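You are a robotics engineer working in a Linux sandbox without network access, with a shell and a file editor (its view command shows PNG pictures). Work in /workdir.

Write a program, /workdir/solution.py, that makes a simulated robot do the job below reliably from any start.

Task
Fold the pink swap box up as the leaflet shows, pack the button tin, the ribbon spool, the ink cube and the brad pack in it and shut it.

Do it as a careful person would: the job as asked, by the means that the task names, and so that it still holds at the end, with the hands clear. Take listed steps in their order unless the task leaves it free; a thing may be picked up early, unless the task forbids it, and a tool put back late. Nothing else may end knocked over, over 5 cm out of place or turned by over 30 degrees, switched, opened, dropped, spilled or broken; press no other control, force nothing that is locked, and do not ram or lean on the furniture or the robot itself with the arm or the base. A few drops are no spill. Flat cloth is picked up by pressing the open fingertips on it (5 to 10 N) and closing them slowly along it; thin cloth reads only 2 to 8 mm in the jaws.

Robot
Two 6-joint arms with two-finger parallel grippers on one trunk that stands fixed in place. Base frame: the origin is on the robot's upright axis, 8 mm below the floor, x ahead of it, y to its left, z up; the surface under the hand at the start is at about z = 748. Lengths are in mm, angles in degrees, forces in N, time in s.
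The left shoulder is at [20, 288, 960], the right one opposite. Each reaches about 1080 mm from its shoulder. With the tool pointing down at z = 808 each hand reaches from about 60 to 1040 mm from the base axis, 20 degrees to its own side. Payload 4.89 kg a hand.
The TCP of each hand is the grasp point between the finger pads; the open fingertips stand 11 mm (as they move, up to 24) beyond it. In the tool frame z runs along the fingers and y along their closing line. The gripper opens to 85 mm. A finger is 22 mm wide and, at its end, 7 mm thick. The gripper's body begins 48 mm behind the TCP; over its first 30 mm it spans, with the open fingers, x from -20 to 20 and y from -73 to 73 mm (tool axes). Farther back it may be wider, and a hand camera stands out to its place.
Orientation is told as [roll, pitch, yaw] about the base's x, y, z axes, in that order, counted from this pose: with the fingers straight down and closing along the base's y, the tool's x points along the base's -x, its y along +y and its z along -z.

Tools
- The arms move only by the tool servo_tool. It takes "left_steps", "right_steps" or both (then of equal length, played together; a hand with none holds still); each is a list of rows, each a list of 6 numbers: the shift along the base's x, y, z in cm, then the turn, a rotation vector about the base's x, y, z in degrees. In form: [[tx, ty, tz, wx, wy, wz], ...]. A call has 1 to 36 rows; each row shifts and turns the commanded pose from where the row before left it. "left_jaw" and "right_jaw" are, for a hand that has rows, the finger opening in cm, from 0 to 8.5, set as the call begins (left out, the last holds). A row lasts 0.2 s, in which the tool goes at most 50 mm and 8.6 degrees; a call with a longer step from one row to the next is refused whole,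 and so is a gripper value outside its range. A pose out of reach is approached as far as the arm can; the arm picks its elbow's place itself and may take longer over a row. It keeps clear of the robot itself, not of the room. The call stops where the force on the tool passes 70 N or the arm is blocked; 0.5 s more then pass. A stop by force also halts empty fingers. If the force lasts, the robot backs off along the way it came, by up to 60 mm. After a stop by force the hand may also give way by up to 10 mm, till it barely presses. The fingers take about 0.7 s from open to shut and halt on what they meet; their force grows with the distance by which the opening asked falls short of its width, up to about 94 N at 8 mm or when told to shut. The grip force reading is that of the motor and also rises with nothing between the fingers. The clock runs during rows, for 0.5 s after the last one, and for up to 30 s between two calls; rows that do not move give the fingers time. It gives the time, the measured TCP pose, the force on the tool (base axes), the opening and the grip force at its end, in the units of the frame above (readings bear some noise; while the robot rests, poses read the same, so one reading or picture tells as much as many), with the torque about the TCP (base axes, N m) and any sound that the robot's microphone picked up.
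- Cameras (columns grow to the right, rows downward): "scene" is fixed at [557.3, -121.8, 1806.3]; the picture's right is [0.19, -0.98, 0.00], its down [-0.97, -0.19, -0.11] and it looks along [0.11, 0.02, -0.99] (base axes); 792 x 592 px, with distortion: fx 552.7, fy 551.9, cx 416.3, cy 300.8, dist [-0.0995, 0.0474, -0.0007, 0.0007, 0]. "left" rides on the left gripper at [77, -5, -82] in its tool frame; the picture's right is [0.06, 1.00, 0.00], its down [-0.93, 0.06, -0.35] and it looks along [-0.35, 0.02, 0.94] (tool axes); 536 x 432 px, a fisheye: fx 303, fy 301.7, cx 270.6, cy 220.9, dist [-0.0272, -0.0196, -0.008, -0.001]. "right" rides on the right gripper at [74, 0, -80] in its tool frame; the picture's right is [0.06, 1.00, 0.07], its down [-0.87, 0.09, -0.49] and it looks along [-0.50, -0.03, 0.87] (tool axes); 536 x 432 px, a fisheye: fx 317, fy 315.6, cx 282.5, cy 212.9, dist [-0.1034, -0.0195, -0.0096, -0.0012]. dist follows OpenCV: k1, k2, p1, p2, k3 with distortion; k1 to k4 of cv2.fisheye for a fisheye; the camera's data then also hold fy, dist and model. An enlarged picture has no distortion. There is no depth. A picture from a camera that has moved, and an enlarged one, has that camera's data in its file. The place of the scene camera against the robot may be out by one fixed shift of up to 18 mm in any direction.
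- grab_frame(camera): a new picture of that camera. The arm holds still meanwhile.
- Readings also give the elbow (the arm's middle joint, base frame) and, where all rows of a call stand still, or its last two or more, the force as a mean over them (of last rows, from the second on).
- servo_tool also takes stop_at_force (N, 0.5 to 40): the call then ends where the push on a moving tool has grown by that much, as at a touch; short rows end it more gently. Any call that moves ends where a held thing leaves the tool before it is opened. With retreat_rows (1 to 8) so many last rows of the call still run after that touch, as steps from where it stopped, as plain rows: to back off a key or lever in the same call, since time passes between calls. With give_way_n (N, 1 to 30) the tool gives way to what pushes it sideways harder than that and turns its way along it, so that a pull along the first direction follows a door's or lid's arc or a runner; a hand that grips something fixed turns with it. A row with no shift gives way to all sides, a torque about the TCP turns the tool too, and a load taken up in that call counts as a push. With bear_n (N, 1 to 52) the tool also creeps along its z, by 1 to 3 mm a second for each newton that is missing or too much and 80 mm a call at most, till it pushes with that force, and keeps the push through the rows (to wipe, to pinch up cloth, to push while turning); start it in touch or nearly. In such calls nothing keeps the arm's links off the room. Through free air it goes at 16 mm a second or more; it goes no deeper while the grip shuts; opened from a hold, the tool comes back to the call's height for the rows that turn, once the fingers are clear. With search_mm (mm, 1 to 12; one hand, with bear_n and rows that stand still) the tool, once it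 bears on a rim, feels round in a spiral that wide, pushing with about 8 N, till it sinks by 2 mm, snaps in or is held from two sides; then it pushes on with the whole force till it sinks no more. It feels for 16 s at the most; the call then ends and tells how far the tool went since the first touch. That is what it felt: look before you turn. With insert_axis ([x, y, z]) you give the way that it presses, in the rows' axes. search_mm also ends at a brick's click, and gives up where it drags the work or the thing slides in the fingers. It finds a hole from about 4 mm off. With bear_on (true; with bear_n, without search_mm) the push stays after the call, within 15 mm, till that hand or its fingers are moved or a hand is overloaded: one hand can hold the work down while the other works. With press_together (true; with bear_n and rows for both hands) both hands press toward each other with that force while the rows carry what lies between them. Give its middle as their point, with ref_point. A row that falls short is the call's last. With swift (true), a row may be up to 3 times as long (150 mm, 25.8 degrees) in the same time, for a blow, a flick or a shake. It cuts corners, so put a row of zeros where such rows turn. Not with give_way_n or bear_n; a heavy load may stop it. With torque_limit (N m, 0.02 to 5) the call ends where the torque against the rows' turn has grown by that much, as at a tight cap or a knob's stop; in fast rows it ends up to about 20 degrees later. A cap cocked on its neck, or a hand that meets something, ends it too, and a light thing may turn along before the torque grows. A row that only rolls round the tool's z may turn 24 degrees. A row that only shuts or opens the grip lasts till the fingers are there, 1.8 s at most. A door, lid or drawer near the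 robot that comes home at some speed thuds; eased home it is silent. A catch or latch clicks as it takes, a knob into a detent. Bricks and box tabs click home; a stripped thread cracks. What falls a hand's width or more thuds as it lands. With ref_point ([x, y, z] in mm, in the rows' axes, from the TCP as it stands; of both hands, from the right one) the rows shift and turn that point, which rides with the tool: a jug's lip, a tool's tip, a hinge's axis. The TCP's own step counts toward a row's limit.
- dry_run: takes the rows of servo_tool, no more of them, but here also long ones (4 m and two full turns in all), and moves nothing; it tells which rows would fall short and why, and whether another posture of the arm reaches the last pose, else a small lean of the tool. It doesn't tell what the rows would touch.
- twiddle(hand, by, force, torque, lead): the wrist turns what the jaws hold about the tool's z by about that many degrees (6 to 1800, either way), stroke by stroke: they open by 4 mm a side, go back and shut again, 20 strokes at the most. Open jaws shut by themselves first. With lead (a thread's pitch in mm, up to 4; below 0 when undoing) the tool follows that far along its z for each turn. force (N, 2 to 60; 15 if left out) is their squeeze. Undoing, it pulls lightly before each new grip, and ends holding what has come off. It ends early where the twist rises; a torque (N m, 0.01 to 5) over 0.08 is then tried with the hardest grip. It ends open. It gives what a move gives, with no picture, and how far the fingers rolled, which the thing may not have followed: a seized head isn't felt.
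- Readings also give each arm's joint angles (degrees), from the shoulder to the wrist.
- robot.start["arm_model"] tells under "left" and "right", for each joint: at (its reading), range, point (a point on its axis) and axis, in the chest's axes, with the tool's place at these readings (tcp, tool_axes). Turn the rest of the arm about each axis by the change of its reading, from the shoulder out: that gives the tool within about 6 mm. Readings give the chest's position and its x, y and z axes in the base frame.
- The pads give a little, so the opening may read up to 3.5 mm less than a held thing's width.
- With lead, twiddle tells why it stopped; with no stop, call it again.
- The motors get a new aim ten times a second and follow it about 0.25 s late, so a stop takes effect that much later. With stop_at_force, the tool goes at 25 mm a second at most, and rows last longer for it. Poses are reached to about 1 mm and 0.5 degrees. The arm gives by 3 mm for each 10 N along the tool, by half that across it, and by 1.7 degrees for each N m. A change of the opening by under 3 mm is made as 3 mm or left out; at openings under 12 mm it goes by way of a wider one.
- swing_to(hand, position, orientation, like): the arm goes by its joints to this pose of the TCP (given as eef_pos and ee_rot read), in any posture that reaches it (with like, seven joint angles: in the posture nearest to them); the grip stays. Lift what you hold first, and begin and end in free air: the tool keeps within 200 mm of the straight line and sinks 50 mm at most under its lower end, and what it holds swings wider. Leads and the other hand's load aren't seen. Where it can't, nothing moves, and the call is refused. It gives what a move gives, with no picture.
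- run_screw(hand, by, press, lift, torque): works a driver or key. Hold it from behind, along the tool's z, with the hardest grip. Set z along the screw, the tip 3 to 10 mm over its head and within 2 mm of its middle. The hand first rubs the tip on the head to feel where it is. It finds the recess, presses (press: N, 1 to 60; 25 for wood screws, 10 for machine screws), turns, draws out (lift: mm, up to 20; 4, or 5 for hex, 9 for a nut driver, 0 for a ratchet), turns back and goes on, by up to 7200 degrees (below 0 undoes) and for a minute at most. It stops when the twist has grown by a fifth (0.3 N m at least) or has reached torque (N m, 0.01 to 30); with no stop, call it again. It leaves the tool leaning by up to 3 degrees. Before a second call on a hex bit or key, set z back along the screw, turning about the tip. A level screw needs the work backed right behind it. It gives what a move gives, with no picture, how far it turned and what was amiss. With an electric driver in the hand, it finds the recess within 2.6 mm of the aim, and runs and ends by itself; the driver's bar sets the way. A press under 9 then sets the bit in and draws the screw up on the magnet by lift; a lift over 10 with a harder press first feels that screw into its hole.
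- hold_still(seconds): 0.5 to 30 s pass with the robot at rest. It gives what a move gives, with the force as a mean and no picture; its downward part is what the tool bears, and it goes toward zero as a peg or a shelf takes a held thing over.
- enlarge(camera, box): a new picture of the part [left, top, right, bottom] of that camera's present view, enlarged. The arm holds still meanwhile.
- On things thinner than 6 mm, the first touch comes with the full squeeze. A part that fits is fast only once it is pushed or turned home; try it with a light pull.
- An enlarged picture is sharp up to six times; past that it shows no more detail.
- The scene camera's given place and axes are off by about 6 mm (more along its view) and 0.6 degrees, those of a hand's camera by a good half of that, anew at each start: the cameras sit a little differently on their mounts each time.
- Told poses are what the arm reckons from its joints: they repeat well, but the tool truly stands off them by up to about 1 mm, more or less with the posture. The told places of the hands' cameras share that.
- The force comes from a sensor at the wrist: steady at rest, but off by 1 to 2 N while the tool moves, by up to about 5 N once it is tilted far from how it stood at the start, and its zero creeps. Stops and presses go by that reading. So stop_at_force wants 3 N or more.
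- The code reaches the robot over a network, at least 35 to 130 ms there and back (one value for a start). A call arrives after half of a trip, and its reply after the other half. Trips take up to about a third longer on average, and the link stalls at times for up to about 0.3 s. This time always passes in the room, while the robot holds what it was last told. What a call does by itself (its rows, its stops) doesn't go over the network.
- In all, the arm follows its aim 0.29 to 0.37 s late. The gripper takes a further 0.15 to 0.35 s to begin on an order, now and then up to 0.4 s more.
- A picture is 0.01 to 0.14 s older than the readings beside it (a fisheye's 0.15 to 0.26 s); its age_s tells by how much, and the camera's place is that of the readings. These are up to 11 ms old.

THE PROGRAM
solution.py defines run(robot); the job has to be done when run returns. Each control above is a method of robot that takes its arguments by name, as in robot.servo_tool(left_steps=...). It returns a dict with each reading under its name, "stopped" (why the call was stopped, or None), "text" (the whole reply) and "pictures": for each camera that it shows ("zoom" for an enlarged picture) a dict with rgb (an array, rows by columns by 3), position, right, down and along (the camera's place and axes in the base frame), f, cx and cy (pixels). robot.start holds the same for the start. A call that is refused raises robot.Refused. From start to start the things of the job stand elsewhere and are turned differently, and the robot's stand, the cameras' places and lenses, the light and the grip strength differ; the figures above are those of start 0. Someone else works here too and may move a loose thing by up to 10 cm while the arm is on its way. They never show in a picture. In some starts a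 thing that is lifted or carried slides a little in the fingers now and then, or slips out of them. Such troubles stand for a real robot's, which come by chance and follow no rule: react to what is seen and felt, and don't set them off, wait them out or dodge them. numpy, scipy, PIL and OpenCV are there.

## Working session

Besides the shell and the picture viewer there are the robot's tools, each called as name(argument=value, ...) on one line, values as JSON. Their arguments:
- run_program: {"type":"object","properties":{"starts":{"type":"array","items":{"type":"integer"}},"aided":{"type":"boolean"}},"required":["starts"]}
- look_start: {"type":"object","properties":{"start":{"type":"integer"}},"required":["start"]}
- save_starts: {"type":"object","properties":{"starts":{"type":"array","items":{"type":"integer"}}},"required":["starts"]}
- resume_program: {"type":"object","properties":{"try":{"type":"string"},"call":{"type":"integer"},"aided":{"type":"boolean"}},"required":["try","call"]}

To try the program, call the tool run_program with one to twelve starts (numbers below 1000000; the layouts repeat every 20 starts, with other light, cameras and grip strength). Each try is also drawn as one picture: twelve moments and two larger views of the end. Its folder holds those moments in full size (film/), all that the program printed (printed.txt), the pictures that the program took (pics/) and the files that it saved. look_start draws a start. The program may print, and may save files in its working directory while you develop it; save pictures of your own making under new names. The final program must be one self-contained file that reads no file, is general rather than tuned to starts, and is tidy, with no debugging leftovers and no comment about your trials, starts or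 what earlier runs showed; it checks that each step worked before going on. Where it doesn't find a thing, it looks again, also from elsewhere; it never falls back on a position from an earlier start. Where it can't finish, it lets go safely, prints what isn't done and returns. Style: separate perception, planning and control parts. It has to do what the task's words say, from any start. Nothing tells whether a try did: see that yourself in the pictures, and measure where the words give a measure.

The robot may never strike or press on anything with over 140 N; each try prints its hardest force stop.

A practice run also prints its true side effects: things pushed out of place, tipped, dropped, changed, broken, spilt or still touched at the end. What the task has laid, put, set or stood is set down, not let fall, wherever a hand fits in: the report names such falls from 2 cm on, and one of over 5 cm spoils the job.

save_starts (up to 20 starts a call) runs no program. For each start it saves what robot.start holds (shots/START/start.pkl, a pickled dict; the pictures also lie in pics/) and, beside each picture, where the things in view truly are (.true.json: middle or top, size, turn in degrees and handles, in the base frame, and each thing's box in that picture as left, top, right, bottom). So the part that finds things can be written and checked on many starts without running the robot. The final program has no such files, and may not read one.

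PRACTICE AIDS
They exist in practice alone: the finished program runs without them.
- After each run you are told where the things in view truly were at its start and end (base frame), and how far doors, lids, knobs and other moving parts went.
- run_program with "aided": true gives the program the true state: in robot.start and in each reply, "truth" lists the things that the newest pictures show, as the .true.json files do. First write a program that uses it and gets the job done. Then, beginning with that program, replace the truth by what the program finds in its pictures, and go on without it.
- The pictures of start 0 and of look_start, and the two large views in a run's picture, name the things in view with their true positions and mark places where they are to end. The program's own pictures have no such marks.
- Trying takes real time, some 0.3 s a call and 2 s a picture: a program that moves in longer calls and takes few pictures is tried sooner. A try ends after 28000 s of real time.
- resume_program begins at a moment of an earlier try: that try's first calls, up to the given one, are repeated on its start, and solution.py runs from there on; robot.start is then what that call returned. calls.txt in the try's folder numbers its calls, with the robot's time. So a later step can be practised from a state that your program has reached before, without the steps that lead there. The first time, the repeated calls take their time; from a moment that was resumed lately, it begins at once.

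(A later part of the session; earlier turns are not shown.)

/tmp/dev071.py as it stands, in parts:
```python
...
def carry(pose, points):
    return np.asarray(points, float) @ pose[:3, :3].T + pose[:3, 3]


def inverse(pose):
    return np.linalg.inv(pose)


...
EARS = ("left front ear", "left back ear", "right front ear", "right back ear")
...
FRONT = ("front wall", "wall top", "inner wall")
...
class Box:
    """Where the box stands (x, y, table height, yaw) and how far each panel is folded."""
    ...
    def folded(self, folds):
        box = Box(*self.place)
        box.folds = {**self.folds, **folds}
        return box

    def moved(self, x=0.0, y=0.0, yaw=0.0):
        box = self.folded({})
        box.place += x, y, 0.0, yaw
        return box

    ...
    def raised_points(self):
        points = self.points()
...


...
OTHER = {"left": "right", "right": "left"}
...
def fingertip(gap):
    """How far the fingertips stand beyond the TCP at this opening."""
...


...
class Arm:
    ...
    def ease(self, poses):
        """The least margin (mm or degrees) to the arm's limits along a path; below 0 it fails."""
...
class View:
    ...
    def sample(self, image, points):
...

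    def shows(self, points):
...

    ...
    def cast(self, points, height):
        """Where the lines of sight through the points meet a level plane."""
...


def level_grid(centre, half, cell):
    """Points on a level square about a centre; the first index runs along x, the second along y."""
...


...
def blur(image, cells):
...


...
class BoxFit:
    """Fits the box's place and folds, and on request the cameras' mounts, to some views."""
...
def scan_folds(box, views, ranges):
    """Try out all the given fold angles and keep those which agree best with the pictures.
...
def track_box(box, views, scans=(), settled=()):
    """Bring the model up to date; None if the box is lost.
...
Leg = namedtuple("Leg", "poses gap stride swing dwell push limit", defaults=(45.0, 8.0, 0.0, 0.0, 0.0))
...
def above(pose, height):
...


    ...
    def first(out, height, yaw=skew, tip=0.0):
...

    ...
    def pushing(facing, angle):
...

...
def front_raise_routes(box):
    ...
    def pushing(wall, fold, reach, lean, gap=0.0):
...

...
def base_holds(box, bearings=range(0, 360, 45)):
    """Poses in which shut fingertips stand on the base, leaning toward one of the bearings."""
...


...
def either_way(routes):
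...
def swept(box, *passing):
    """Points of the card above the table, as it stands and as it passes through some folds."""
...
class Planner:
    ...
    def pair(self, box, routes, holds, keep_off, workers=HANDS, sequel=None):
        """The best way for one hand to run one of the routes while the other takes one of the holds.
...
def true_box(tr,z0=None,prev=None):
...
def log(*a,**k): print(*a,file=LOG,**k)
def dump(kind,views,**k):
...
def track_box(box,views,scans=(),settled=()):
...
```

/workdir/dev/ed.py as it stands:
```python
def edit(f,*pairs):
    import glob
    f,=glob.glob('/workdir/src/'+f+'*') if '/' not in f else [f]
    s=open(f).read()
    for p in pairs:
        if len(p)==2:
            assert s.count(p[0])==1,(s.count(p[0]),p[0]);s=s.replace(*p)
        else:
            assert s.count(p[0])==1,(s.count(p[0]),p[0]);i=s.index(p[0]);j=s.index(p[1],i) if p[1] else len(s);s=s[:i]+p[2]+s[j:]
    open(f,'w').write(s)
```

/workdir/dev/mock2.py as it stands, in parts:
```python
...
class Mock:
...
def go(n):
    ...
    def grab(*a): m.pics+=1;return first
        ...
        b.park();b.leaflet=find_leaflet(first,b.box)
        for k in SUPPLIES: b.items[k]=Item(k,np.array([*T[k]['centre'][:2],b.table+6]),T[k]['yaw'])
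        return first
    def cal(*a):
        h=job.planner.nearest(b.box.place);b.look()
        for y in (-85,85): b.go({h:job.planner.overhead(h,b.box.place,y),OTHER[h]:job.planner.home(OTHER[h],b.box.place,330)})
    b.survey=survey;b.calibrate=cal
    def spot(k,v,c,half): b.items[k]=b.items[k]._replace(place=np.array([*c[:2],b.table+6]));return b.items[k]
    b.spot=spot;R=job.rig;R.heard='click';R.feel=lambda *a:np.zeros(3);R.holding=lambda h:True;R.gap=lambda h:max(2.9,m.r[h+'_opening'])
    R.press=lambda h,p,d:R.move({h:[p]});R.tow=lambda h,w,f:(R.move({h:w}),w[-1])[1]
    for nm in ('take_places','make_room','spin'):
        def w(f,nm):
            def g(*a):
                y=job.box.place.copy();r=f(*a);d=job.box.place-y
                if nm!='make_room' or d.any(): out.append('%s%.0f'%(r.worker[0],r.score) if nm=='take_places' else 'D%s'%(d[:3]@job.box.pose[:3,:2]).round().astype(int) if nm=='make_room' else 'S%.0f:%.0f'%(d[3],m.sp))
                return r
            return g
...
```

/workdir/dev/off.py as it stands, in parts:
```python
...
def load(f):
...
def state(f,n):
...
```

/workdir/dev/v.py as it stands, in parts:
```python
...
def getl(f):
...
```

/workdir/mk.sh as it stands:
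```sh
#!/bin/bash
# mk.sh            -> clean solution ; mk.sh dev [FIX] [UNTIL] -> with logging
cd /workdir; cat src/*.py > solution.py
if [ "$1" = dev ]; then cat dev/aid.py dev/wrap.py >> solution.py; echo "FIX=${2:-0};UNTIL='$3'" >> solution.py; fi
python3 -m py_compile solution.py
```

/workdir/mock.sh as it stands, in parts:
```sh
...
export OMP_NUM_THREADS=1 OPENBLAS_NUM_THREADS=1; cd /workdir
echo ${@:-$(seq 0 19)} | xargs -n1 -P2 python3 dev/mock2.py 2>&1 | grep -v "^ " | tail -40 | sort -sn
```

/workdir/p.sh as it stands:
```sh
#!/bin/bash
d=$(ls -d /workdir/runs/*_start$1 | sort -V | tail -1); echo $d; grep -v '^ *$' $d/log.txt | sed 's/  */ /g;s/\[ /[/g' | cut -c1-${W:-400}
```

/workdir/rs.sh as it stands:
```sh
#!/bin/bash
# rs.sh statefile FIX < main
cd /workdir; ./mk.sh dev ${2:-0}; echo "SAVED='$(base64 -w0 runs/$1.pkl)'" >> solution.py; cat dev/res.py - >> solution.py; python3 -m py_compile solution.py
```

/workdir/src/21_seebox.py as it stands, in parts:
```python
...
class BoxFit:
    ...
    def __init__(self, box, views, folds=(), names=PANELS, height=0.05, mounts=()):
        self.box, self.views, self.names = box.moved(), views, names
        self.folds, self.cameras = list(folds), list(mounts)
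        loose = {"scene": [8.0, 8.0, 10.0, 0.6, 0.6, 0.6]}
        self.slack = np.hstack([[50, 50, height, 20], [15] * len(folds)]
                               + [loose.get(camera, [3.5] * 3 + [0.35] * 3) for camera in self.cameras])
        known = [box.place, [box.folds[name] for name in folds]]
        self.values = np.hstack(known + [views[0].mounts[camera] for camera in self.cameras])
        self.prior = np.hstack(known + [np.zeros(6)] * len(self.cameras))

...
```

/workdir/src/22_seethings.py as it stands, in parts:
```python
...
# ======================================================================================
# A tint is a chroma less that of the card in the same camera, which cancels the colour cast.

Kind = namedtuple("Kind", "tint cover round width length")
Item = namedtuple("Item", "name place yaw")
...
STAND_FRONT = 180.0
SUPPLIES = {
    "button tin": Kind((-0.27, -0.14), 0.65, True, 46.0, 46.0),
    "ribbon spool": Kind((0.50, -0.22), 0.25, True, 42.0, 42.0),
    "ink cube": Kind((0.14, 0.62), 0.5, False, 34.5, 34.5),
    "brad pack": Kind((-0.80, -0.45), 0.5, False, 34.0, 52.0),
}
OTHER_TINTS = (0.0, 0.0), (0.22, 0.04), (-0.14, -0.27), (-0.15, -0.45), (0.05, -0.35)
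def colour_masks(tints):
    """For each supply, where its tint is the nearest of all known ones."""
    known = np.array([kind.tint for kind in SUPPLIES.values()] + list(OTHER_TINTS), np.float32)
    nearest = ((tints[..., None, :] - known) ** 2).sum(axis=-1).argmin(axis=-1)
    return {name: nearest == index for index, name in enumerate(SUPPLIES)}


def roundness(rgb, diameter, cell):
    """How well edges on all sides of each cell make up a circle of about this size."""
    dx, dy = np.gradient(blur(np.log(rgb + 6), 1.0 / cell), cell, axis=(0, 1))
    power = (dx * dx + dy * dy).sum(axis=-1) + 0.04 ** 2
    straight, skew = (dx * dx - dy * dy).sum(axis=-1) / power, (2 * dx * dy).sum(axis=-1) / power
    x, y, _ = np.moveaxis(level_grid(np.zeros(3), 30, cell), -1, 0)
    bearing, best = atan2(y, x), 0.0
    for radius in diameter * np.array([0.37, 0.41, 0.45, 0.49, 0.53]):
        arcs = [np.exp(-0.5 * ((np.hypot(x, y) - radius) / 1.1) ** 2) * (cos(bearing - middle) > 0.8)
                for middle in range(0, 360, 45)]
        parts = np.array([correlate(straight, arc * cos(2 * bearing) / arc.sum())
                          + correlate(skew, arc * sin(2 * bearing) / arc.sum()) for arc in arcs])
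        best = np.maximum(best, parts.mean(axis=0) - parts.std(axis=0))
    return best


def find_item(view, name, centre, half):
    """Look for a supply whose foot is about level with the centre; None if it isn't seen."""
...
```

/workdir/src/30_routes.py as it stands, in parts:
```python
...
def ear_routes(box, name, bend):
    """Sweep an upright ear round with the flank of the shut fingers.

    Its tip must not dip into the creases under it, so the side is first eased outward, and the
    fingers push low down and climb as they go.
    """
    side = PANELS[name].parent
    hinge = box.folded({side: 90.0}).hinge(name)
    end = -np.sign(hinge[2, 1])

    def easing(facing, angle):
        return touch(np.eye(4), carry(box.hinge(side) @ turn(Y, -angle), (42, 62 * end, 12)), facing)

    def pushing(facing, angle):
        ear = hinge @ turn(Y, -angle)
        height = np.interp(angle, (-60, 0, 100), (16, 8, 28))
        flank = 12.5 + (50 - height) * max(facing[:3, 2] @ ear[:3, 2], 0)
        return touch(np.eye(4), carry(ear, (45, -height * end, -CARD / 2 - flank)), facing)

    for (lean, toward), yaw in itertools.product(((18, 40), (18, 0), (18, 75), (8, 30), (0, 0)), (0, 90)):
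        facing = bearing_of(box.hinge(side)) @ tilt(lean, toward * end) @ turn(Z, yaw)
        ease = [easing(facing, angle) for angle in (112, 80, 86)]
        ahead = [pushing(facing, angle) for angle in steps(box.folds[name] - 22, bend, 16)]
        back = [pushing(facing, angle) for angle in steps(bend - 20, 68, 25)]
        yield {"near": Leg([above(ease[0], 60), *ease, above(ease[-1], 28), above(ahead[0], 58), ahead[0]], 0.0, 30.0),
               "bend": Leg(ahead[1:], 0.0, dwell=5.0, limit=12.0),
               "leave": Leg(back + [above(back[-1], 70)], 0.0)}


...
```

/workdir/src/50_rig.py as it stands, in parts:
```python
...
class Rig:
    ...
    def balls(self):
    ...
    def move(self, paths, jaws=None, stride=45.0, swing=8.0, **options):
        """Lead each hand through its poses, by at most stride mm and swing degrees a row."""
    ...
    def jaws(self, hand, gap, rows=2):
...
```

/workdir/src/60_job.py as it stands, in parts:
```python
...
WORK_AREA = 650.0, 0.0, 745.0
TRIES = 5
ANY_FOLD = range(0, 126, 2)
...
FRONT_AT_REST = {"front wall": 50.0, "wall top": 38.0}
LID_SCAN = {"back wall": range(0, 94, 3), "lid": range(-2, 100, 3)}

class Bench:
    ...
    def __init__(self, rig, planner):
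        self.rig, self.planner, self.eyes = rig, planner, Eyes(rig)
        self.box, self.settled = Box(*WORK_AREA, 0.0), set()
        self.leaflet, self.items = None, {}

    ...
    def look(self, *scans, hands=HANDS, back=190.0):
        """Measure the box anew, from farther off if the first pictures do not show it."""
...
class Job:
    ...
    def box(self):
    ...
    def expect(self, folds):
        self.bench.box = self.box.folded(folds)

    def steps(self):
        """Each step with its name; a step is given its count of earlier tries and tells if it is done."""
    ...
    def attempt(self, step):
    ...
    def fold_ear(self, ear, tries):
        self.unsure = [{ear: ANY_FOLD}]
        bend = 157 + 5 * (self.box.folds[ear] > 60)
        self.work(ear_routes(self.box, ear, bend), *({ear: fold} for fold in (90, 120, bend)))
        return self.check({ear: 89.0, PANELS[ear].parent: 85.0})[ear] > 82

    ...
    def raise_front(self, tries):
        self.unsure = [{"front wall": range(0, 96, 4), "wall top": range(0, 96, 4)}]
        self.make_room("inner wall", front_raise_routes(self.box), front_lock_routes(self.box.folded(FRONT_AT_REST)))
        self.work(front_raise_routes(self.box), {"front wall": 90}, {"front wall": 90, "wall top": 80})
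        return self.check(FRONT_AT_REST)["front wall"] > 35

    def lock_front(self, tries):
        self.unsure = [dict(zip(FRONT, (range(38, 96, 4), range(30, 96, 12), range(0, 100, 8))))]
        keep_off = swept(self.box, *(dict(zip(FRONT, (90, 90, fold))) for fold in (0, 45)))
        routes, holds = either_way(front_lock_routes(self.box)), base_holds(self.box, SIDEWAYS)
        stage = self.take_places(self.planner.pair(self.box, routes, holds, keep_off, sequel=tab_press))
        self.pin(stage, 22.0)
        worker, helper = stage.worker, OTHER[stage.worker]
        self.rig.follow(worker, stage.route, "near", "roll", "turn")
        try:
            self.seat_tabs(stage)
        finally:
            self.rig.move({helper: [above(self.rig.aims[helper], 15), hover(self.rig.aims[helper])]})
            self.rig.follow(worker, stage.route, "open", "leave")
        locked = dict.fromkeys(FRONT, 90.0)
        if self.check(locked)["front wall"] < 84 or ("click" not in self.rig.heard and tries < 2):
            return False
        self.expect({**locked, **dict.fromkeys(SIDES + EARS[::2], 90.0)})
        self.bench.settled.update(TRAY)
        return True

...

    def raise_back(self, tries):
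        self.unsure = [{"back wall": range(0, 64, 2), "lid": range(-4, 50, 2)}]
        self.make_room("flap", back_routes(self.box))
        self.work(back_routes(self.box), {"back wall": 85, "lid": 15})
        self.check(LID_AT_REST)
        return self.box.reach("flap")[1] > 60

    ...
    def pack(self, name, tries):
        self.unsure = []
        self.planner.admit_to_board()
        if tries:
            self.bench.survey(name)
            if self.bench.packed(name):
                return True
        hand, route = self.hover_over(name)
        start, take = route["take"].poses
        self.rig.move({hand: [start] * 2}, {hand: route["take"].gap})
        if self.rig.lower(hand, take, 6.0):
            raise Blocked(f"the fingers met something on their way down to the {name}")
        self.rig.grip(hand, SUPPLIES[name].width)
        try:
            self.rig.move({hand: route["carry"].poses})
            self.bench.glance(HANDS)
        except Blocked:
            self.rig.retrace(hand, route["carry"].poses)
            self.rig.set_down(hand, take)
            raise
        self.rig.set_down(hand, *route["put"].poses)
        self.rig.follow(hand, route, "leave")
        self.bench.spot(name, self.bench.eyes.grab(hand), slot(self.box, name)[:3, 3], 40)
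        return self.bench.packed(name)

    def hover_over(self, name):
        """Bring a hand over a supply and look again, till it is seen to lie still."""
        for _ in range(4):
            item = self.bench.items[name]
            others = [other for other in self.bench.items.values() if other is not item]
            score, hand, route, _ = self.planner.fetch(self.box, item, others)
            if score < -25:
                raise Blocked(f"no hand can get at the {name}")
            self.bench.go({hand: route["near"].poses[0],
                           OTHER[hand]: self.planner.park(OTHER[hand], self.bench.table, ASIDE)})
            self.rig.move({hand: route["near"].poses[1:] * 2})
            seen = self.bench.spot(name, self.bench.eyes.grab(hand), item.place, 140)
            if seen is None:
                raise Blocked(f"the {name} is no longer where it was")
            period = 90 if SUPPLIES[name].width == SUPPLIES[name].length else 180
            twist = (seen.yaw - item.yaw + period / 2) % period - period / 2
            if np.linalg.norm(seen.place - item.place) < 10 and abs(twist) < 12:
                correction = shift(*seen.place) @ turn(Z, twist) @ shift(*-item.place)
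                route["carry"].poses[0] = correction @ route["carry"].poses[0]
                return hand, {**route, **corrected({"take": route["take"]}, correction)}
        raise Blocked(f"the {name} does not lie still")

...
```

```bash
cd /workdir && python3 - <<'E'
import re,glob,collections
C=collections.Counter()
for f in sorted(glob.glob('runs/0[4-7]*/log.txt')):
    t=re.sub(r' +',' ',open(f).read());S=t.split('\n#')[1:]
    for i,s in enumerate(S[:-1]):
        n=s.split()[0]
        m=re.search(r'feel (\S+)mm (\S+)N feel (\S+)mm (\S+)N',s)
        if not m: continue
        h=lambda s:s.split(' t=')[0].split()
        again=h(S[i+1])[0]==n and (n!='raise_side' or h(S[i+1])[1]==h(s)[1])
        over=float(m[2])<1
        C[n,over,again]+=1
        if again or over: print(f[5:16],n,m.groups(),'FAIL' if again else '',re.findall(r'\n L\d+([^\n]*)',s)[-1:] if again else '')
print(C)
E
```

```text
052_start37 raise_front ('0.0', '-1.2', '-2.0', '5.7')  
052_start38 raise_side ('0.0', '4.7', '-0.6', '5.1') FAIL [' 0.96 ']
052_start38 raise_side ('0.0', '4.8', '-0.1', '8.6') FAIL [' 0.96 ']
052_start38 raise_side ('0.0', '3.7', '-2.0', '7.6') FAIL [' 0.95 ']
052_start38 raise_side ('-1.0', '2.1', '-2.0', '7.8') FAIL [' 0.96 ']
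055_start9/ raise_back ('0.0', '2.8', '-0.2', '5.1') FAIL [' 0.91 bw=4 l=11']
055_start9/ raise_back ('0.0', '4.3', '2.0', '6.4') FAIL [' 0.91 ']
055_start9/ raise_back ('0.0', '3.2', '2.0', '5.9') FAIL [' 0.92 ']
055_start9/ raise_back ('0.0', '5.0', '3.7', '7.5') FAIL [' 0.90 l=13 f=-0']
057_start38 raise_side ('0.0', '3.4', '-2.0', '5.6') FAIL [' 0.76 rs=-13(-106) rfe=9(+49) rbe=-14(+26)']
057_start38 raise_side ('0.0', '2.4', '4.0', '1.9') FAIL [' 0.75 rs=24(-72) rfe=3(+48) rbe=-11(+34)']
057_start38 raise_side ('0.0', '3.2', '0.0', '-3.2') FAIL [' 0.77 rs=-5(-101) rfe=5(+49) rbe=43(+87)']
061_start26 raise_back ('0.0', '2.6', '0.0', '8.0') FAIL [' 0.88 l=24 f=-2']
061_start28 raise_front ('0.0', '-0.2', '-1.7', '7.7')  
061_start57 raise_front ('0.0', '0.0', '0.0', '5.6')  
061_start58 raise_back ('0.0', '-0.3', '0.9', '7.6') FAIL [' 0.89 fw=90 wt=90 iw=90 bw=2 l=22 rs=90 lfe=90 rfe=90']
062_start58 raise_back ('0.0', '-0.7', '1.1', '5.8')  
071_start43 raise_side ('0.0', '3.7', '-2.0', '6.0') FAIL [' 0.96 ']
071_start52 raise_front ('0.0', '0.6', '-1.0', '5.2')  
071_start53 raise_front ('0.0', '4.3', '0.0', '6.8') FAIL [' moved [ 5. -0. -0.] 0.88 fw=35 wt=68(+18) iw=13(+9) rs=90']
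074_start48 raise_front ('0.0', '-0.2', '-2.0', '8.5') FAIL [' 0.94 wt=6(-4) iw=2']
074_start48 raise_front ('0.0', '-0.3', '-4.0', '8.3')  
074_start48 raise_back ('0.0', '2.2', '-1.3', '6.1') FAIL [' 0.89 l=8']
074_start65 raise_side ('0.0', '4.1', '-0.9', '6.2') FAIL [' 0.96 ']
074_start77 raise_front ('0.0', '0.1', '-0.5', '7.5')  
074_start78 raise_back ('0.0', '-1.1', '1.1', '6.4')  
Counter({('raise_side', False, False): 80, ('raise_front', False, False): 33, ('raise_back', False, False): 32, ('raise_side', False, True): 9, ('raise_front', True, False): 6, ('raise_back', False, True): 6, ('raise_back', True, False): 2, ('raise_back', True, True): 1, ('raise_front', False, True): 1, ('raise_front', True, True): 1})
```

```bash
cd /workdir && cat > dev/t_items.py <<'E'
exec(open('/workdir/dev/off.py').read())
from multiprocessing import Pool
def one(f):
    d=load(f);v=d['views'][0];out=[]
    for n,kind in SUPPLIES.items():
        t=d['truth'].get(n)
        if not t or n!=d['name']: continue
        c=np.array(t['centre'],float)+(0,0,9.7*kind.round);g=level_grid(c,0.375*kind.width,1.0)
        if not v.shows(level_grid(c,kind.length/2+2,4.)).all(): continue
        T=blur(v.sample(v.chroma,g),1.0)-v.pink;own=colour_masks(T)[n].mean()
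        G=level_grid(c,260,2.0);M=colour_masks(blur(v.sample(v.chroma,G),.5)-v.pink)[n]
        seen=ndimage.minimum_filter(v.shows(G)&(G[...,0]>STAND_FRONT),int(kind.length/2),mode='constant')
        sh=ndimage.uniform_filter(M.astype('f4'),int(.375*kind.width))*seen*(np.linalg.norm(G-c,axis=-1)>50)
        i=find_item(v,n,np.array([*c[:2],d['centre'][2]]),100)
        out.append((n,v.camera=='scene',f[5:-9],own,sh.max(),None if i is None else np.linalg.norm((i.place-c)[:2]),np.median(T,axis=(0,1))))
    return out
F=sorted(glob.glob('runs/0[5-9]*/*_item.pkl'));R=sum(Pool(2).map(one,F),[]);print(len(F),len(R))
for n in SUPPLIES:
    for sc in (True,False):
        r=sorted([x for x in R if x[0]==n and x[1]==sc],key=lambda x:x[3])
        print(n,'scene' if sc else 'hand',len(r),'own',[(x[2],round(float(x[3]),2)) for x in r[:2]],'med %.2f'%r[len(r)//2][3],'other',np.sort([x[4] for x in r])[-3:].round(2),'err max %.1f'%max(x[5] or 0 for x in r),'missed',[x[2] for x in r if x[5] is None][:6],'tints',np.percentile([x[6] for x in r],(0,50,100),axis=0).T.astype(float).round(2).tolist())
E
export OMP_NUM_THREADS=1 OPENBLAS_NUM_THREADS=1; time python3 dev/t_items.py
```

```text
493 431
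button tin scene 40 own [('071_start55/004', 0.98), ('074_start47/004', 0.98)] med 1.00 other [1. 1. 1.] err max 6.4 missed [] tints [[-0.35, -0.27, -0.24], [-0.19, -0.1, -0.06]]
button tin hand 84 own [('071_start50/025', 0.93), ('074_start44/026', 0.93)] med 1.00 other [1. 1. 1.] err max 5.8 missed [] tints [[-0.38, -0.27, -0.21], [-0.17, -0.11, -0.03]]
ribbon spool scene 35 own [('071_start43/003', 0.4), ('074_start65/003', 0.41)] med 0.52 other [0.  0.1 0.1] err max 7.1 missed [] tints [[0.21, 0.32, 0.49], [-0.44, -0.26, -0.09]]
ribbon spool hand 64 own [('071_start41/012', 0.35), ('071_start41/013', 0.35)] med 0.52 other [0.  0.  0.2] err max 12.0 missed [] tints [[-0.0, 0.33, 0.67], [-0.41, -0.16, 0.01]]
ink cube scene 40 own [('071_start53/032', 0.69), ('071_start53/002', 0.72)] med 0.91 other [0. 0. 0.] err max 7.5 missed [] tints [[-0.01, 0.1, 0.16], [0.44, 0.59, 0.71]]
ink cube hand 69 own [('074_start65/040', 0.24), ('074_start65/043', 0.29)] med 0.81 other [0. 0. 0.] err max 8.0 missed ['074_start65/040', '074_start65/043', '074_start65/046', '074_start65/037'] tints [[-0.12, 0.14, 0.28], [0.27, 0.66, 0.85]]
brad pack scene 36 own [('071_start50/001', 0.59), ('051_start38/001', 0.61)] med 0.73 other [0. 0. 0.] err max 7.1 missed [] tints [[-0.89, -0.7, -0.59], [-0.52, -0.38, -0.29]]
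brad pack hand 63 own [('074_start44/032', 0.55), ('074_start49/037', 0.59)] med 0.69 other [0.  0.1 0.1] err max 7.4 missed [] tints [[-0.92, -0.73, -0.59], [-0.53, -0.4, -0.29]]
real	0m34.309s
user	1m5.550s
sys	0m1.880s
```

```bash
cd /workdir && python3 - <<'E'
exec(open('dev/ed.py').read())
edit('22',("""which cancels the colour cast.
""","""which cancels the colour cast.
# Glossy tops look paler where they mirror the light, so some kinds have two tints.
"""),
('"tint cover round','"tints cover round'),
("Kind((-0.27, -0.14),","Kind([(-0.27, -0.14)],"),("Kind((0.50, -0.22),","Kind([(0.50, -0.22)],"),
("Kind((0.14, 0.62),","Kind([(0.14, 0.62), (-0.08, 0.32)],"),("Kind((-0.80, -0.45),","Kind([(-0.80, -0.45), (-0.62, -0.32)],"),
("    known = np.array([kind.tint","\n\n\ndef roundness","""    def distance(known):
        return ((tints[..., None, :] - np.array(known, np.float32)) ** 2).sum(axis=-1).min(axis=-1)

    nearest = np.argmin([distance(kind.tints) for kind in SUPPLIES.values()] + [distance(OTHER_TINTS)], axis=0)
    return {name: nearest == index for index, name in enumerate(SUPPLIES)}"""))
E
export OMP_NUM_THREADS=1 OPENBLAS_NUM_THREADS=1; sed -i "s/np.sort(\[x\[4\] for x in r\])\[-3:\].round(2)/[(x[2],round(float(x[4]),2)) for x in sorted(r,key=lambda x:-x[4])[:2]]/; s/,'tints',np.percentile.*tolist())/)/" dev/t_items.py; python3 dev/t_items.py | tail -6; W=420 ./p.sh 53 | grep -A3 "^# raise_front t"
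```

```text
ribbon spool scene 35 own [('071_start43/003', 0.4), ('074_start65/003', 0.41)] med 0.52 other [('071_start55/003', 0.12), ('074_start56/003', 0.12)] err max 7.1 missed []
ribbon spool hand 64 own [('071_start41/012', 0.35), ('071_start41/013', 0.35)] med 0.52 other [('062_start36/007', 0.17), ('071_start41/012', 0.0)] err max 12.0 missed []
ink cube scene 40 own [('071_start42/002', 0.91), ('071_start53/002', 0.94)] med 1.00 other [('071_start42/002', 0.0), ('071_start53/002', 0.0)] err max 7.6 missed []
ink cube hand 69 own [('071_start43/011', 0.91), ('074_start65/040', 0.93)] med 0.99 other [('062_start29/007', 0.02), ('062_start36/006', 0.01)] err max 8.2 missed []
brad pack scene 36 own [('071_start50/001', 0.78), ('071_start26/001', 0.82)] med 0.98 other [('071_start55/001', 0.07), ('074_start56/001', 0.03)] err max 7.0 missed []
brad pack hand 63 own [('074_start44/032', 0.71), ('071_start50/030', 0.74)] med 0.85 other [('062_start36/005', 0.21), ('074_start78/029', 0.06)] err max 7.4 missed []
# raise_front t=263 c138 room [45. -30.] gl 1.4 0.83 l: [0 0 0] 
 L15 0.93 ls=90
 gl 0.4 0.90 press l 28N feel 0.0mm 4.3N feel 0.0mm 6.8N dwell 26N 2N iw=12 wt=92 fw=70 r: [0 0 -1] 
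 L16 moved [5. -0. -0.] 0.88 fw=35 wt=68(+18) iw=13(+9) rs=90
```

```bash
cd /workdir && cat > dev/t_look.py <<'E'
exec(open('/workdir/dev/v.py').read())
from multiprocessing import Pool
import collections
_init=BoxFit.__init__;SL=[15]
def init(s,box,views,folds=(),*a,**k):
    _init(s,box,views,folds,*a,**k);s.slack[4:4+len(folds)]=SL[0]
BoxFit.__init__=init
def one(f):
    d,b,t=getl(f[5:-9]);out={}
    if t is None or not any('front wall' in s for s in d['scans']) and len(sys.argv)<3: return f,out
    for sl in eval(sys.argv[1]):
        SL[0]=sl;x=track_box(b,d['views'],d['scans'],d['settled'])
        out[sl]=x and {n:x.folds[n]-v for n,v in t.seen.items() if n not in d['settled'] and (abs(v)>5 or abs(x.folds[n])>5)}
    return f,out
R=Pool(2).map(one,sorted(glob.glob('runs/07[14]*/*_look.pkl')));pickle.dump(R,open('/tmp/look.pkl','wb'))
for sl in eval(sys.argv[1]):
    E=collections.defaultdict(list)
    for f,o in R:
        for n,e in (o.get(sl) or {}).items(): E[n.split()[-1] if 'wall' not in n else n].append(abs(e))
    print(sl,sum(sl in o and o[sl] is None for f,o in R),*['%s %d %.1f/%.1f/%s;'%(n,len(e),np.median(e),np.percentile(e,95),np.sort(e)[-3:].round().astype(int)) for n,e in E.items()])
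E
export OMP_NUM_THREADS=1 OPENBLAS_NUM_THREADS=1; time python3 dev/t_look.py 15,6,3
```

```text
15 0 inner wall 38 8.4/23.9/[22 37 95]; wall top 43 7.8/23.0/[23 24 44]; ear 149 1.1/9.4/[11 12 13]; side 78 0.4/0.9/[1 1 1]; front wall 39 0.7/2.4/[2 3 4];
6 0 wall top 43 2.6/33.8/[36 41 44]; ear 149 1.2/5.9/[ 8 10 10]; side 78 0.4/0.9/[1 1 1]; front wall 39 0.6/2.4/[2 3 4]; inner wall 31 4.2/12.0/[12 12 92];
3 0 wall top 43 2.2/32.4/[35 44 46]; ear 149 1.0/4.9/[6 6 8]; side 78 0.3/0.9/[1 1 1]; front wall 39 0.6/1.9/[2 3 3]; inner wall 21 4.4/12.6/[12 13 91];
real	0m46.753s
user	1m20.562s
sys	0m3.857s
```

```bash
cd /workdir && cat > /tmp/a.py <<'E'
exec(open('/workdir/dev/v.py').read())
R=pickle.load(open('/tmp/look.pkl','rb'));ims=[]
for f,o in R:
    if o and max(abs(o[s].get('wall top',0)+o[s].get('inner wall',0)) for s in o)>20:
        d,b,t=getl(f[5:-9]);b2=b.moved();b2.place=t.place;s=scan_folds(b2,d['views'],d['scans'][0])
        print(f[5:-9],'true',[round(t.seen.get(n,-99)) for n in FRONT],'scan',[round(s.folds[n]) for n in FRONT],*[[round(o[k].get(n,0)) for n in FRONT] for k in o])
E
python3 /tmp/a.py
```

```text
071_start26/017 true [89, 90, 90] scan [94, 90, 0] [1, 2, -95] [1, -1, -92] [1, -1, -91]
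071_start53/016 true [34, 50, 3] scan [36, 48, 0] [1, 18, 9] [1, 44, 9] [1, 44, 0]
071_start54/017 true [89, 90, 90] scan [90, 90, 88] [0, 20, 5] [0, 2, -2] [0, 1, -2]
074_start48/016 true [44, 44, 4] scan [44, 44, 2] [-1, 16, 37] [-1, 41, 7] [-1, 46, 0]
074_start56/016 true [89, 92, -99] scan [90, 90, 0] [-1, -23, 0] [-1, -6, 0] [-1, -3, 0]
074_start59/014 true [50, 39, 2] scan [48, 76, 0] [1, 44, -10] [1, 36, 0] [2, 35, 0]
074_start60/015 true [89, 88, 92] scan [90, 90, 88] [0, 19, 3] [0, 4, -4] [0, 3, -4]
074_start65/023 true [89, 89, 91] scan [90, 90, 88] [0, 24, 0] [0, 3, -3] [0, 2, -3]
```

```bash
cd /workdir && export OMP_NUM_THREADS=1 OPENBLAS_NUM_THREADS=1; time python3 dev/t_look.py 15,4 all
```

```text
15 3 ear 682 1.2/3.6/[11 12 13]; side 369 0.3/0.9/[1 1 1]; inner wall 38 8.4/23.9/[22 37 95]; wall top 43 7.8/23.0/[23 24 44]; front wall 39 0.7/2.4/[2 3 4]; lid 149 1.2/4.6/[6 6 7]; back wall 107 1.2/4.6/[ 5  6 10]; wing 147 1.3/10.5/[41 44 54]; flap 40 1.0/8.1/[ 8  9 11];
4 3 ear 682 1.2/3.5/[7 8 9]; side 369 0.3/0.9/[1 1 1]; wall top 43 2.3/32.8/[35 45 47]; front wall 39 0.6/2.2/[2 3 3]; inner wall 24 3.8/12.4/[12 13 91]; lid 149 1.3/5.0/[ 8  8 14]; back wall 107 1.4/5.7/[ 7 12 12]; wing 145 1.3/12.2/[29 30 52]; flap 29 0.8/3.1/[3 3 3];
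real	2m24.681s
user	4m41.200s
sys	0m3.899s
```

```bash
cd /workdir && cat > /tmp/a.py <<'E'
exec(open('/workdir/dev/v.py').read())
for f,n in (('071_start53/015',13),):
    d,b,t=getl(f);print({k:round(v) for k,v in t.seen.items() if abs(v)>2})
    job=state('071_start53/state_138',n);b=track_box(b,d['views'],d['scans'],d['settled']);P=job.planner
    st=P.pair(b,either_way(front_raise_routes(b)),base_holds(b),swept(b,{"front wall": 90}, {"front wall": 90, "wall top": 80}))
    L=inverse(b.pose)@st.hold;print(st.score,st.worker,carry(L,fingertip(0)*Z).round(),L[:3,:3].T.round(2))
    c,r=job.rig.arms[OTHER[st.worker]].balls(st.hold,0.0)
    for fo in ({"front wall": 70,"wall top":40},{"front wall": 70,"wall top":70},{"front wall": 70,"wall top":92},{"front wall": 90},{"front wall": 90,"wall top":40},{"front wall": 90, "wall top": 80}):
        print(fo,(cKDTree(b.folded(fo).raised_points()).query(c)[0]-r).min().round())
E
python3 /tmp/a.py; grep -h -A3 "^# raise_front" runs/07[14]*/log.txt | grep -o "dwell.*fw=[0-9]*" | sed 's/  */ /g' | tr '\n' ';'
```

```text
{'right front ear': 86, 'left front ear': 90, 'left side': 90, 'right side': 92, 'left back ear': 88, 'right back ear': 88}
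30.4703851600644 right [ 0. 36.  6.] [[ 1.  -0.   0. ]
 [-0.  -0.9  0.5]
 [-0.  -0.5 -0.9]]
{'front wall': 70, 'wall top': 40} 13.0
{'front wall': 70, 'wall top': 70} 13.0
{'front wall': 70, 'wall top': 92} 13.0
{'front wall': 90} 13.0
{'front wall': 90, 'wall top': 40} 13.0
{'front wall': 90, 'wall top': 80} 13.0
dwell 4N 30N iw=12 wt=71 fw=90;dwell 34N 5N iw=14 wt=71 fw=90;dwell 33N 4N iw=11 wt=72 fw=90;dwell 28N 4N iw=13 wt=71 fw=90;dwell 3N 33N iw=12 wt=84 fw=80;dwell 3N 33N iw=11 wt=73 fw=90;dwell 26N 2N iw=12 wt=92 fw=70;dwell 28N 5N wt=99 fw=59;dwell 33N 4N iw=13 wt=71 fw=90;dwell 34N 5N iw=18 wt=68 fw=90;dwell 34N 4N iw=13 wt=70 fw=90;dwell 25N 3N iw=11 wt=72 fw=90;dwell 29N 3N iw=10 wt=86 fw=79;dwell 3N 33N iw=13 wt=80 fw=81;dwell 23N 4N iw=13 wt=71 fw=90;dwell 26N 3N iw=12 wt=76 fw=88;dwell 4N 24N iw=11 wt=73 fw=90;dwell 30N 4N iw=12 wt=72 fw=90;dwell 32N 4N iw=12 wt=71 fw=90;dwell 34N 4N iw=11 wt=73 fw=90;dwell 5N 33N iw=15 wt=70 fw=90;
```

```bash
cd /workdir && cat > /tmp/a.py <<'E'
exec(open('/workdir/dev/v.py').read())
R=dict(pickle.load(open('/tmp/look.pkl','rb')))
for f in sorted(glob.glob('runs/07[14]*/log.txt'))+glob.glob('runs/061_start26/log.txt')+glob.glob('runs/055_start9/log.txt'):
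    t=re.sub(r' +',' ',open(f).read())
    if '# raise_back' not in t: continue
    a,b=t.split('# raise_back',1);k=int(re.findall(r'\n L(\d+)',a)[-1]);g=f[:-7]+'%03d_look.pkl'%k
    d=pickle.load(open(g,'rb'));T=true_box(list(d['truth'].values()),None,Box(*d['place']).folded(d['folds']))
    e=(R.get(g) or {})
    print(f[5:16].replace('start',''),[round(T.seen.get(n,0),1) for n in EARS[1::2]],[[round((e[s] or {}).get(n,0)) for n in EARS[1::2]] for s in e],re.search(r'dwell \S+ \S+ ([^:]*) [lr]:',b) and re.search(r'dwell \S+ \S+([^:]*) [lr]:',b)[1],end=' | ')
E
python3 /tmp/a.py
```

```text
071_26 [87.5, 87.5] [[1, 1], [1, 1]]  bw=44 | 071_42 [87.2, 0] [[1, 0], [1, 0]]  bw=70 | 071_43 [88.5, 90.1] [[0, 1], [0, 1]]  bw=71 | 071_50 [87.8, 87.5] [[0, 0], [0, 0]]  iw=85 wt=94 bw=61 | 071_51 [0, 87.5] [[0, 0], [0, 0]]  bw=58 | 071_52 [86.5, 87.4] [[1, 1], [1, 1]]  iw=85 wt=94 bw=46 | 071_53 [87.5, 88.0] [[1, 1], [1, 1]]  bw=38 l=67 | 071_54 [87.0, 0] [[1, 0], [1, 0]]  bw=47 | 071_55 [88.2, 87.1] [[0, 1], [0, 1]]  bw=72 | 074_41 [89.8, 0] [[1, 0], [1, 0]]  iw=87 bw=47 | 074_44 [90.8, 0] [[1, 0], [1, 0]]  iw=85 wt=94 bw=71 | 074_47 [87.6, 0] [[1, 0], [0, 0]]  wt=87 bw=76 | 074_48 [87.5, 79.6] [[1, 2], [1, 2]] None | 074_49 [87.7, 88.0] [[2, 1], [1, 1]]  iw=85 wt=94 bw=69 | 074_56 [87.6, 86.0] [[1, 0], [0, 0]]  bw=62 | 074_59 [89.5, 88.4] [[0, 1], [0, 1]]  bw=67 | 074_60 [88.4, 0] [[1, 0], [1, 0]]  bw=77 | 074_65 [88.5, 0] [[0, 0], [1, 0]]  bw=44 | 074_77 [88.2, 0] [[0, 0], [0, 0]]  bw=48 | 074_78 [88.5, 87.1] [[1, 0], [1, 0]]  bw=44 | 061_26 [87.8, 88.6] [] None | Traceback (most recent call last):
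  File "/tmp/a.py", line 6, in <module>
    a,b=t.split('# raise_back',1);k=int(re.findall(r'\n L(\d+)',a)[-1]);g=f[:-7]+'%03d_look.pkl'%k
                                        ~~~~~~~~~~~~~~~~~~~~~~~~~~^^^^
IndexError: list index out of range
```

```bash
cd /workdir && python3 - <<'E'
exec(open('dev/ed.py').read())
edit('21',("[15] * len(folds)","[10] * len(folds)"))
edit('30',("""    Its tip must not dip into the creases under it, so the side is first eased outward, and the
    fingers push low down and climb as they go.""","""    Its tip must not dip into the creases under it, so a side that isn't locked yet is first eased
    outward, and the fingers push low down and climb as they go."""),
("""        ahead = [pushing(facing, angle) for angle in steps(box.folds[name] - 22, bend, 16)]
""","""        ease = [above(ease[0], 60), *ease, above(ease[-1], 28)] if box.folds["front wall"] < 80 else []
        ahead = [pushing(facing, angle) for angle in steps(box.folds[name] - 22, bend, 16)]
"""),
("Leg([above(ease[0], 60), *ease, above(ease[-1], 28), above(ahead[0], 58), ahead[0]], 0.0, 30.0)","Leg([*ease, above(ahead[0], 58 if ease else 85), ahead[0]], 0.0, 30.0)"))
edit('60',("TRIES = 5","TRIES = 6"),
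("""LID_SCAN = ""","""SPRUNG = {"front wall": range(0, 64, 4), "wall top": range(0, 60, 4)}
LID_SCAN = """),
("Box(*WORK_AREA, 0.0), set()","Box(*WORK_AREA, 0.0), {\"inner wall\"}"),
("""        self.bench.box = self.box.folded(folds)

    def steps""","""        self.bench.box = self.box.folded({name: folds[name] for name in folds.keys() - self.bench.settled})

    def steps"""),
("PANELS[ear].parent: 85.0})[ear] > 82","PANELS[ear].parent: 85.0})[ear] > 85 - tries"),
("""        self.unsure = [{"front wall": range(0, 96, 4), "wall top": range(0, 96, 4)}]""","""        self.unsure = [SPRUNG]"""),
("""    def lock_front(self, tries):
""","""    def lock_front(self, tries):
        self.bench.settled.clear()
        if tries and self.box.folds["front wall"] < 65:
            self.bench.look({**SPRUNG, "inner wall": range(0, 72, 8)})
"""),
("""    def raise_back(self, tries):
""","""    def raise_back(self, tries):
        \"\"\"An ear that stands out over the wall would hold it down, so it is folded in again first.\"\"\"
        for ear in EARS[1::2]:
            if self.box.folds[ear] < 85:
                self.fold_ear(ear, tries)
"""),
("""            self.rig.move({hand: route["near"].poses[1:] * 2})
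""","""            if seen is None:""","""            high, low = route["near"].poses
            seen = self.peer(hand, low, item) or self.peer(hand, high, item)
"""),
("""                route["carry"].poses[0] = correction @ route["carry"].poses[0]
""","""                route["carry"].poses[0] = correction @ route["carry"].poses[0]
"""),
("""    def hover_over(self, name):""","""    def peer(self, hand, pose, item):
        self.rig.move({hand: [pose] * 2})
        return self.bench.spot(item.name, self.bench.eyes.grab(hand), item.place, 140)

    def hover_over(self, name):"""),
("""        self.rig.move({hand: [start] * 2}, {hand: route["take"].gap})""","""        self.rig.move({hand: [route["near"].poses[-1], start, start]}, {hand: route["take"].gap})"""))
edit('dev/mock2.py',("R.holding=lambda h:True;","R.holding=lambda h:True;R.grip=lambda h,w:R.jaws(h,w,3);"))
E
sed -n '/^SIDES/,/^TRAY/p' src/10*; ls runs/074_start48/state* runs/074_start65/state* | xargs -n1 basename | tr '\n' ' '
./rs.sh 074_start48/state_243 <<'E'
def main(job):
    for name,step in job.todo[:2]: job.attempt(step)
E
```

```text
SIDES = ("left side", "right side")
EARS = ("left front ear", "left back ear", "right front ear", "right back ear")
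WINGS = ("left wing", "right wing")
FRONT = ("front wall", "wall top", "inner wall")
TRAY = SIDES + EARS + FRONT
state_0.pkl state_111.pkl state_125.pkl state_138.pkl state_152.pkl state_195.pkl state_21.pkl state_243.pkl state_39.pkl state_71.pkl state_84.pkl state_98.pkl state_0.pkl state_105.pkl state_118.pkl state_131.pkl state_144.pkl state_158.pkl state_188.pkl state_210.pkl state_228.pkl state_23.pkl state_285.pkl state_302.pkl state_319.pkl state_61.pkl state_79.pkl state_92.pkl 
```

resume_program(try="074_start48", call=243, aided=true)

```text
start 48: the program ran to its end; ended at 778 s after 165 calls; force stops 0; side effects: none; picture: runs/075_start48/film.png
truly, at the start (base frame, mm): pink swap box middle [593.0, -113.0, 751.0], turned -109.0 degrees; button tin middle [682.0, -403.0, 765.0], turned 18.0 degrees; pink swap box inside top [595.0, -114.0, 752.0], turned -109.0 degrees; ribbon spool middle [644.0, -327.0, 765.0], turned -37.0 degrees; ink cube middle [577.0, -334.0, 765.0], turned 96.0 degrees; brad pack middle [583.0, -442.0, 763.0], turned 3.0 degrees; pink swap box left front ear middle [529.0, 32.0, 751.0], turned to -0.0 degrees (shut 90.0, open 0.0); pink swap box left side middle [631.0, -3.0, 751.0], turned to 0.0 degrees (shut 90.0, open 0.0); pink swap box front wall middle [492.0, -79.0, 751.0], turned to -0.0 degrees (shut 90.0, open 0.0); pink swap box wall top middle [465.0, -69.0, 751.0], turned to -0.0 degrees (shut 90.0, open 0.0); pink swap box inner wall middle [439.0, -60.0, 751.0], turned to -0.0 degrees (shut 90.0, open 0.0); pink swap box left back ear middle [731.0, -38.0, 751.0], turned to 0.0 degrees (shut 90.0, open 0.0); pink swap box back wall middle [694.0, -148.0, 751.0], turned to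 -0.0 degrees (shut 90.0, open 0.0); pink swap box right front ear middle [453.0, -188.0, 751.0], turned to -0.0 degrees (shut 90.0, open 0.0); pink swap box right side middle [555.0, -224.0, 751.0], turned to 0.0 degrees (shut 90.0, open 0.0); supplies board middle [630.0, -384.0, 752.0], turned 93.0 degrees
truly, at the end (base frame, mm): pink swap box middle [546.0, -98.0, 751.0], turned -16.0 degrees; button tin middle [682.0, -403.0, 765.0], turned 18.0 degrees; pink swap box inside top [546.0, -97.0, 752.0], turned -16.0 degrees; ribbon spool middle [644.0, -327.0, 765.0], turned -37.0 degrees; ink cube middle [577.0, -334.0, 765.0], turned 96.0 degrees; brad pack middle [583.0, -442.0, 763.0], turned 3.0 degrees; pink swap box left lid wing middle [511.0, 89.0, 840.0], turned to 96.7 degrees (shut 90.0, open 0.0); pink swap box lid flap middle [608.0, 122.0, 898.0], turned to 63.6 degrees (shut 90.0, open 0.0); pink swap box lid middle [595.0, 77.0, 824.0], turned to 22.4 degrees (shut 90.0, open 0.0); pink swap box wall top middle [524.0, -174.0, 801.0], turned to 91.4 degrees (shut 90.0, open 0.0); pink swap box left back ear middle [506.0, -5.0, 775.0], turned to 87.9 degrees (shut 90.0, open 0.0); pink swap box left front ear middle [465.0, -157.0, 775.0], turned to 89.6 degrees (shut 90.0, open 0.0); pink swap box front wall middle [524.0, -177.0, 776.0], turned to 89.4 degrees (shut 90.0, open 0.0); pink swap box inner wall middle [525.0, -170.0, 776.0], turned to 87.8 degrees (shut 90.0, open 0.0); pink swap box right lid wing middle [674.0, 43.0, 840.0], turned to 97.0 degrees (shut 90.0, open 0.0); pink swap box left side middle [458.0, -73.0, 776.0], turned to 90.5 degrees (shut 90.0, open 0.0)
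truly, parts that move: pink swap box left front ear turns from 90 (shut) to 0 (open) degrees: -0 at the start, -73.1 to 149 on the way, 89.6 at the end; pink swap box left side turns from 90 (shut) to 0 (open) degrees: 0 at the start, 0 to 159.2 on the way, 90.5 at the end; pink swap box front wall turns from 90 (shut) to 0 (open) degrees: -0 at the start, -0 to 90.5 on the way, 89.4 at the end; pink swap box wall top turns from 90 (shut) to 0 (open) degrees: -0 at the start, -0 to 98.5 on the way, 91.4 at the end; pink swap box inner wall turns from 90 (shut) to 0 (open) degrees: -0 at the start, -0 to 111.8 on the way, 87.8 at the end; pink swap box left back ear turns from 90 (shut) to 0 (open) degrees: 0 at the start, -73 to 150.6 on the way, 87.9 at the end; pink swap box back wall turns from 90 (shut) to 0 (open) degrees: -0 at the start, -2.4 to 80.5 on the way, 22.8 at the end; pink swap box right front ear turns from 90 (shut) to 0 (open) degrees: -0 at the start, -72.6 to 149.8 on the way, 89.6 at the end
```

```bash
cd /workdir && W=330 ./p.sh 48
```

```text
/workdir/runs/075_start48
# raise_back t=438 c0 gl 0.2 0.86 press l 32N dwell 32N 2N rbe=160 r: [-1 -1 -1] 
 L1 0.96 fw=90 wt=90 iw=90 ls=90 rs=90 lfe=90 rfe=90 lbe=89 rbe=96
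 room [-45. 0.] gl 0.5 0.79 l: [-1 0 0] 
 L2 0.97 
 gl 1.3 0.78 press l 30N feel 0.0mm 2.3N feel -2.0mm 7.2N dwell 31N 1N r: [0 0 0] 
 L3 0.96 bw=9 l=25 lw=2
# shape_lid t=508 c44 spin r lw 38 45 spin r rw 37 -90 spin r f 19 60 spin r lw 36 105 spin r rw 35 150 spin r f 19 60 gl 0.7 0.84 press l 31N r: [3 0 0] tow -5.7mm -6N dwell 31N 6N f=-3 l=13 bw=80
 L4 0.90 bw=49 l=41 f=-0
 spin r lw 38 45 r: [0 0 0] l: [-5 3 -1] r: [0 -1 0] BLOCKED stopped in row 12 (left hand): the force on the tool changed by as much as was asked; the commanded pose now lies on the row's line, as far along as the tool got
 L5 moved [-4. -14. 3.] 0.83 bw=38 l=31 f=2 lw=43
# shape_lid 1 t=588 c78 spin l lw 37 60 [0. 15.] spin l rw 38 0 [0. 15.] spin l f 35 30 [0. 15.] gl 1.2 0.81 press r 28N l: [0 0 1] tow -0.8mm -6N dwell 6N 28N f=-3 l=13 bw=80
 L6 0.82 bw=55 l=34
 spin l lw 35 45 [-15. 15.] l: [0 1 0] dwell 4N 6N lw=165 l=37 bw=53 r: [2 -2 -1] 
 L7 0.84 f=-1 lw=98 rw=-4(-4)
 spin l rw 37 -45 l: [-1 0 -1] r: [2 3 -3] l: [0 -1 0] BLOCKED stopped in row 12 (right hand): the force on the tool changed by as much as was asked; the commanded pose now lies on the row's line, as far along as the tool got
 L8 moved [-10. 7. -3.] 0.90 bw=39 l=30 f=2 lw=96 rw=38
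# shape_lid 2 t=676 c118 spin l rw 37 0 spin l f 34 45 gl 1.2 0.75 press r 31N l: [0 -1 1] tow -0.4mm -4N dwell 4N 31N f=-2 l=13 bw=80
 L9 0.89 bw=56 l=34
 spin l rw 37 0 l: [0 0 0] dwell 4N 3N rw=166 lw=97 bw=54 r: [-2 0 -2] 
 L10 0.81 f=-1 rw=96
 spin l f 34 45 l: [0 1 0] 
 L11 0.88 bw=59(+6) l=28(-8) f=4(+4) rw=98
 press r 29N dwell 4N 27N f=116 l=18 bw=9 lw=97 rw=97 l: [1 0 0] 
 L12 0.91 bw=20 l=26 f=62 lw=97
```

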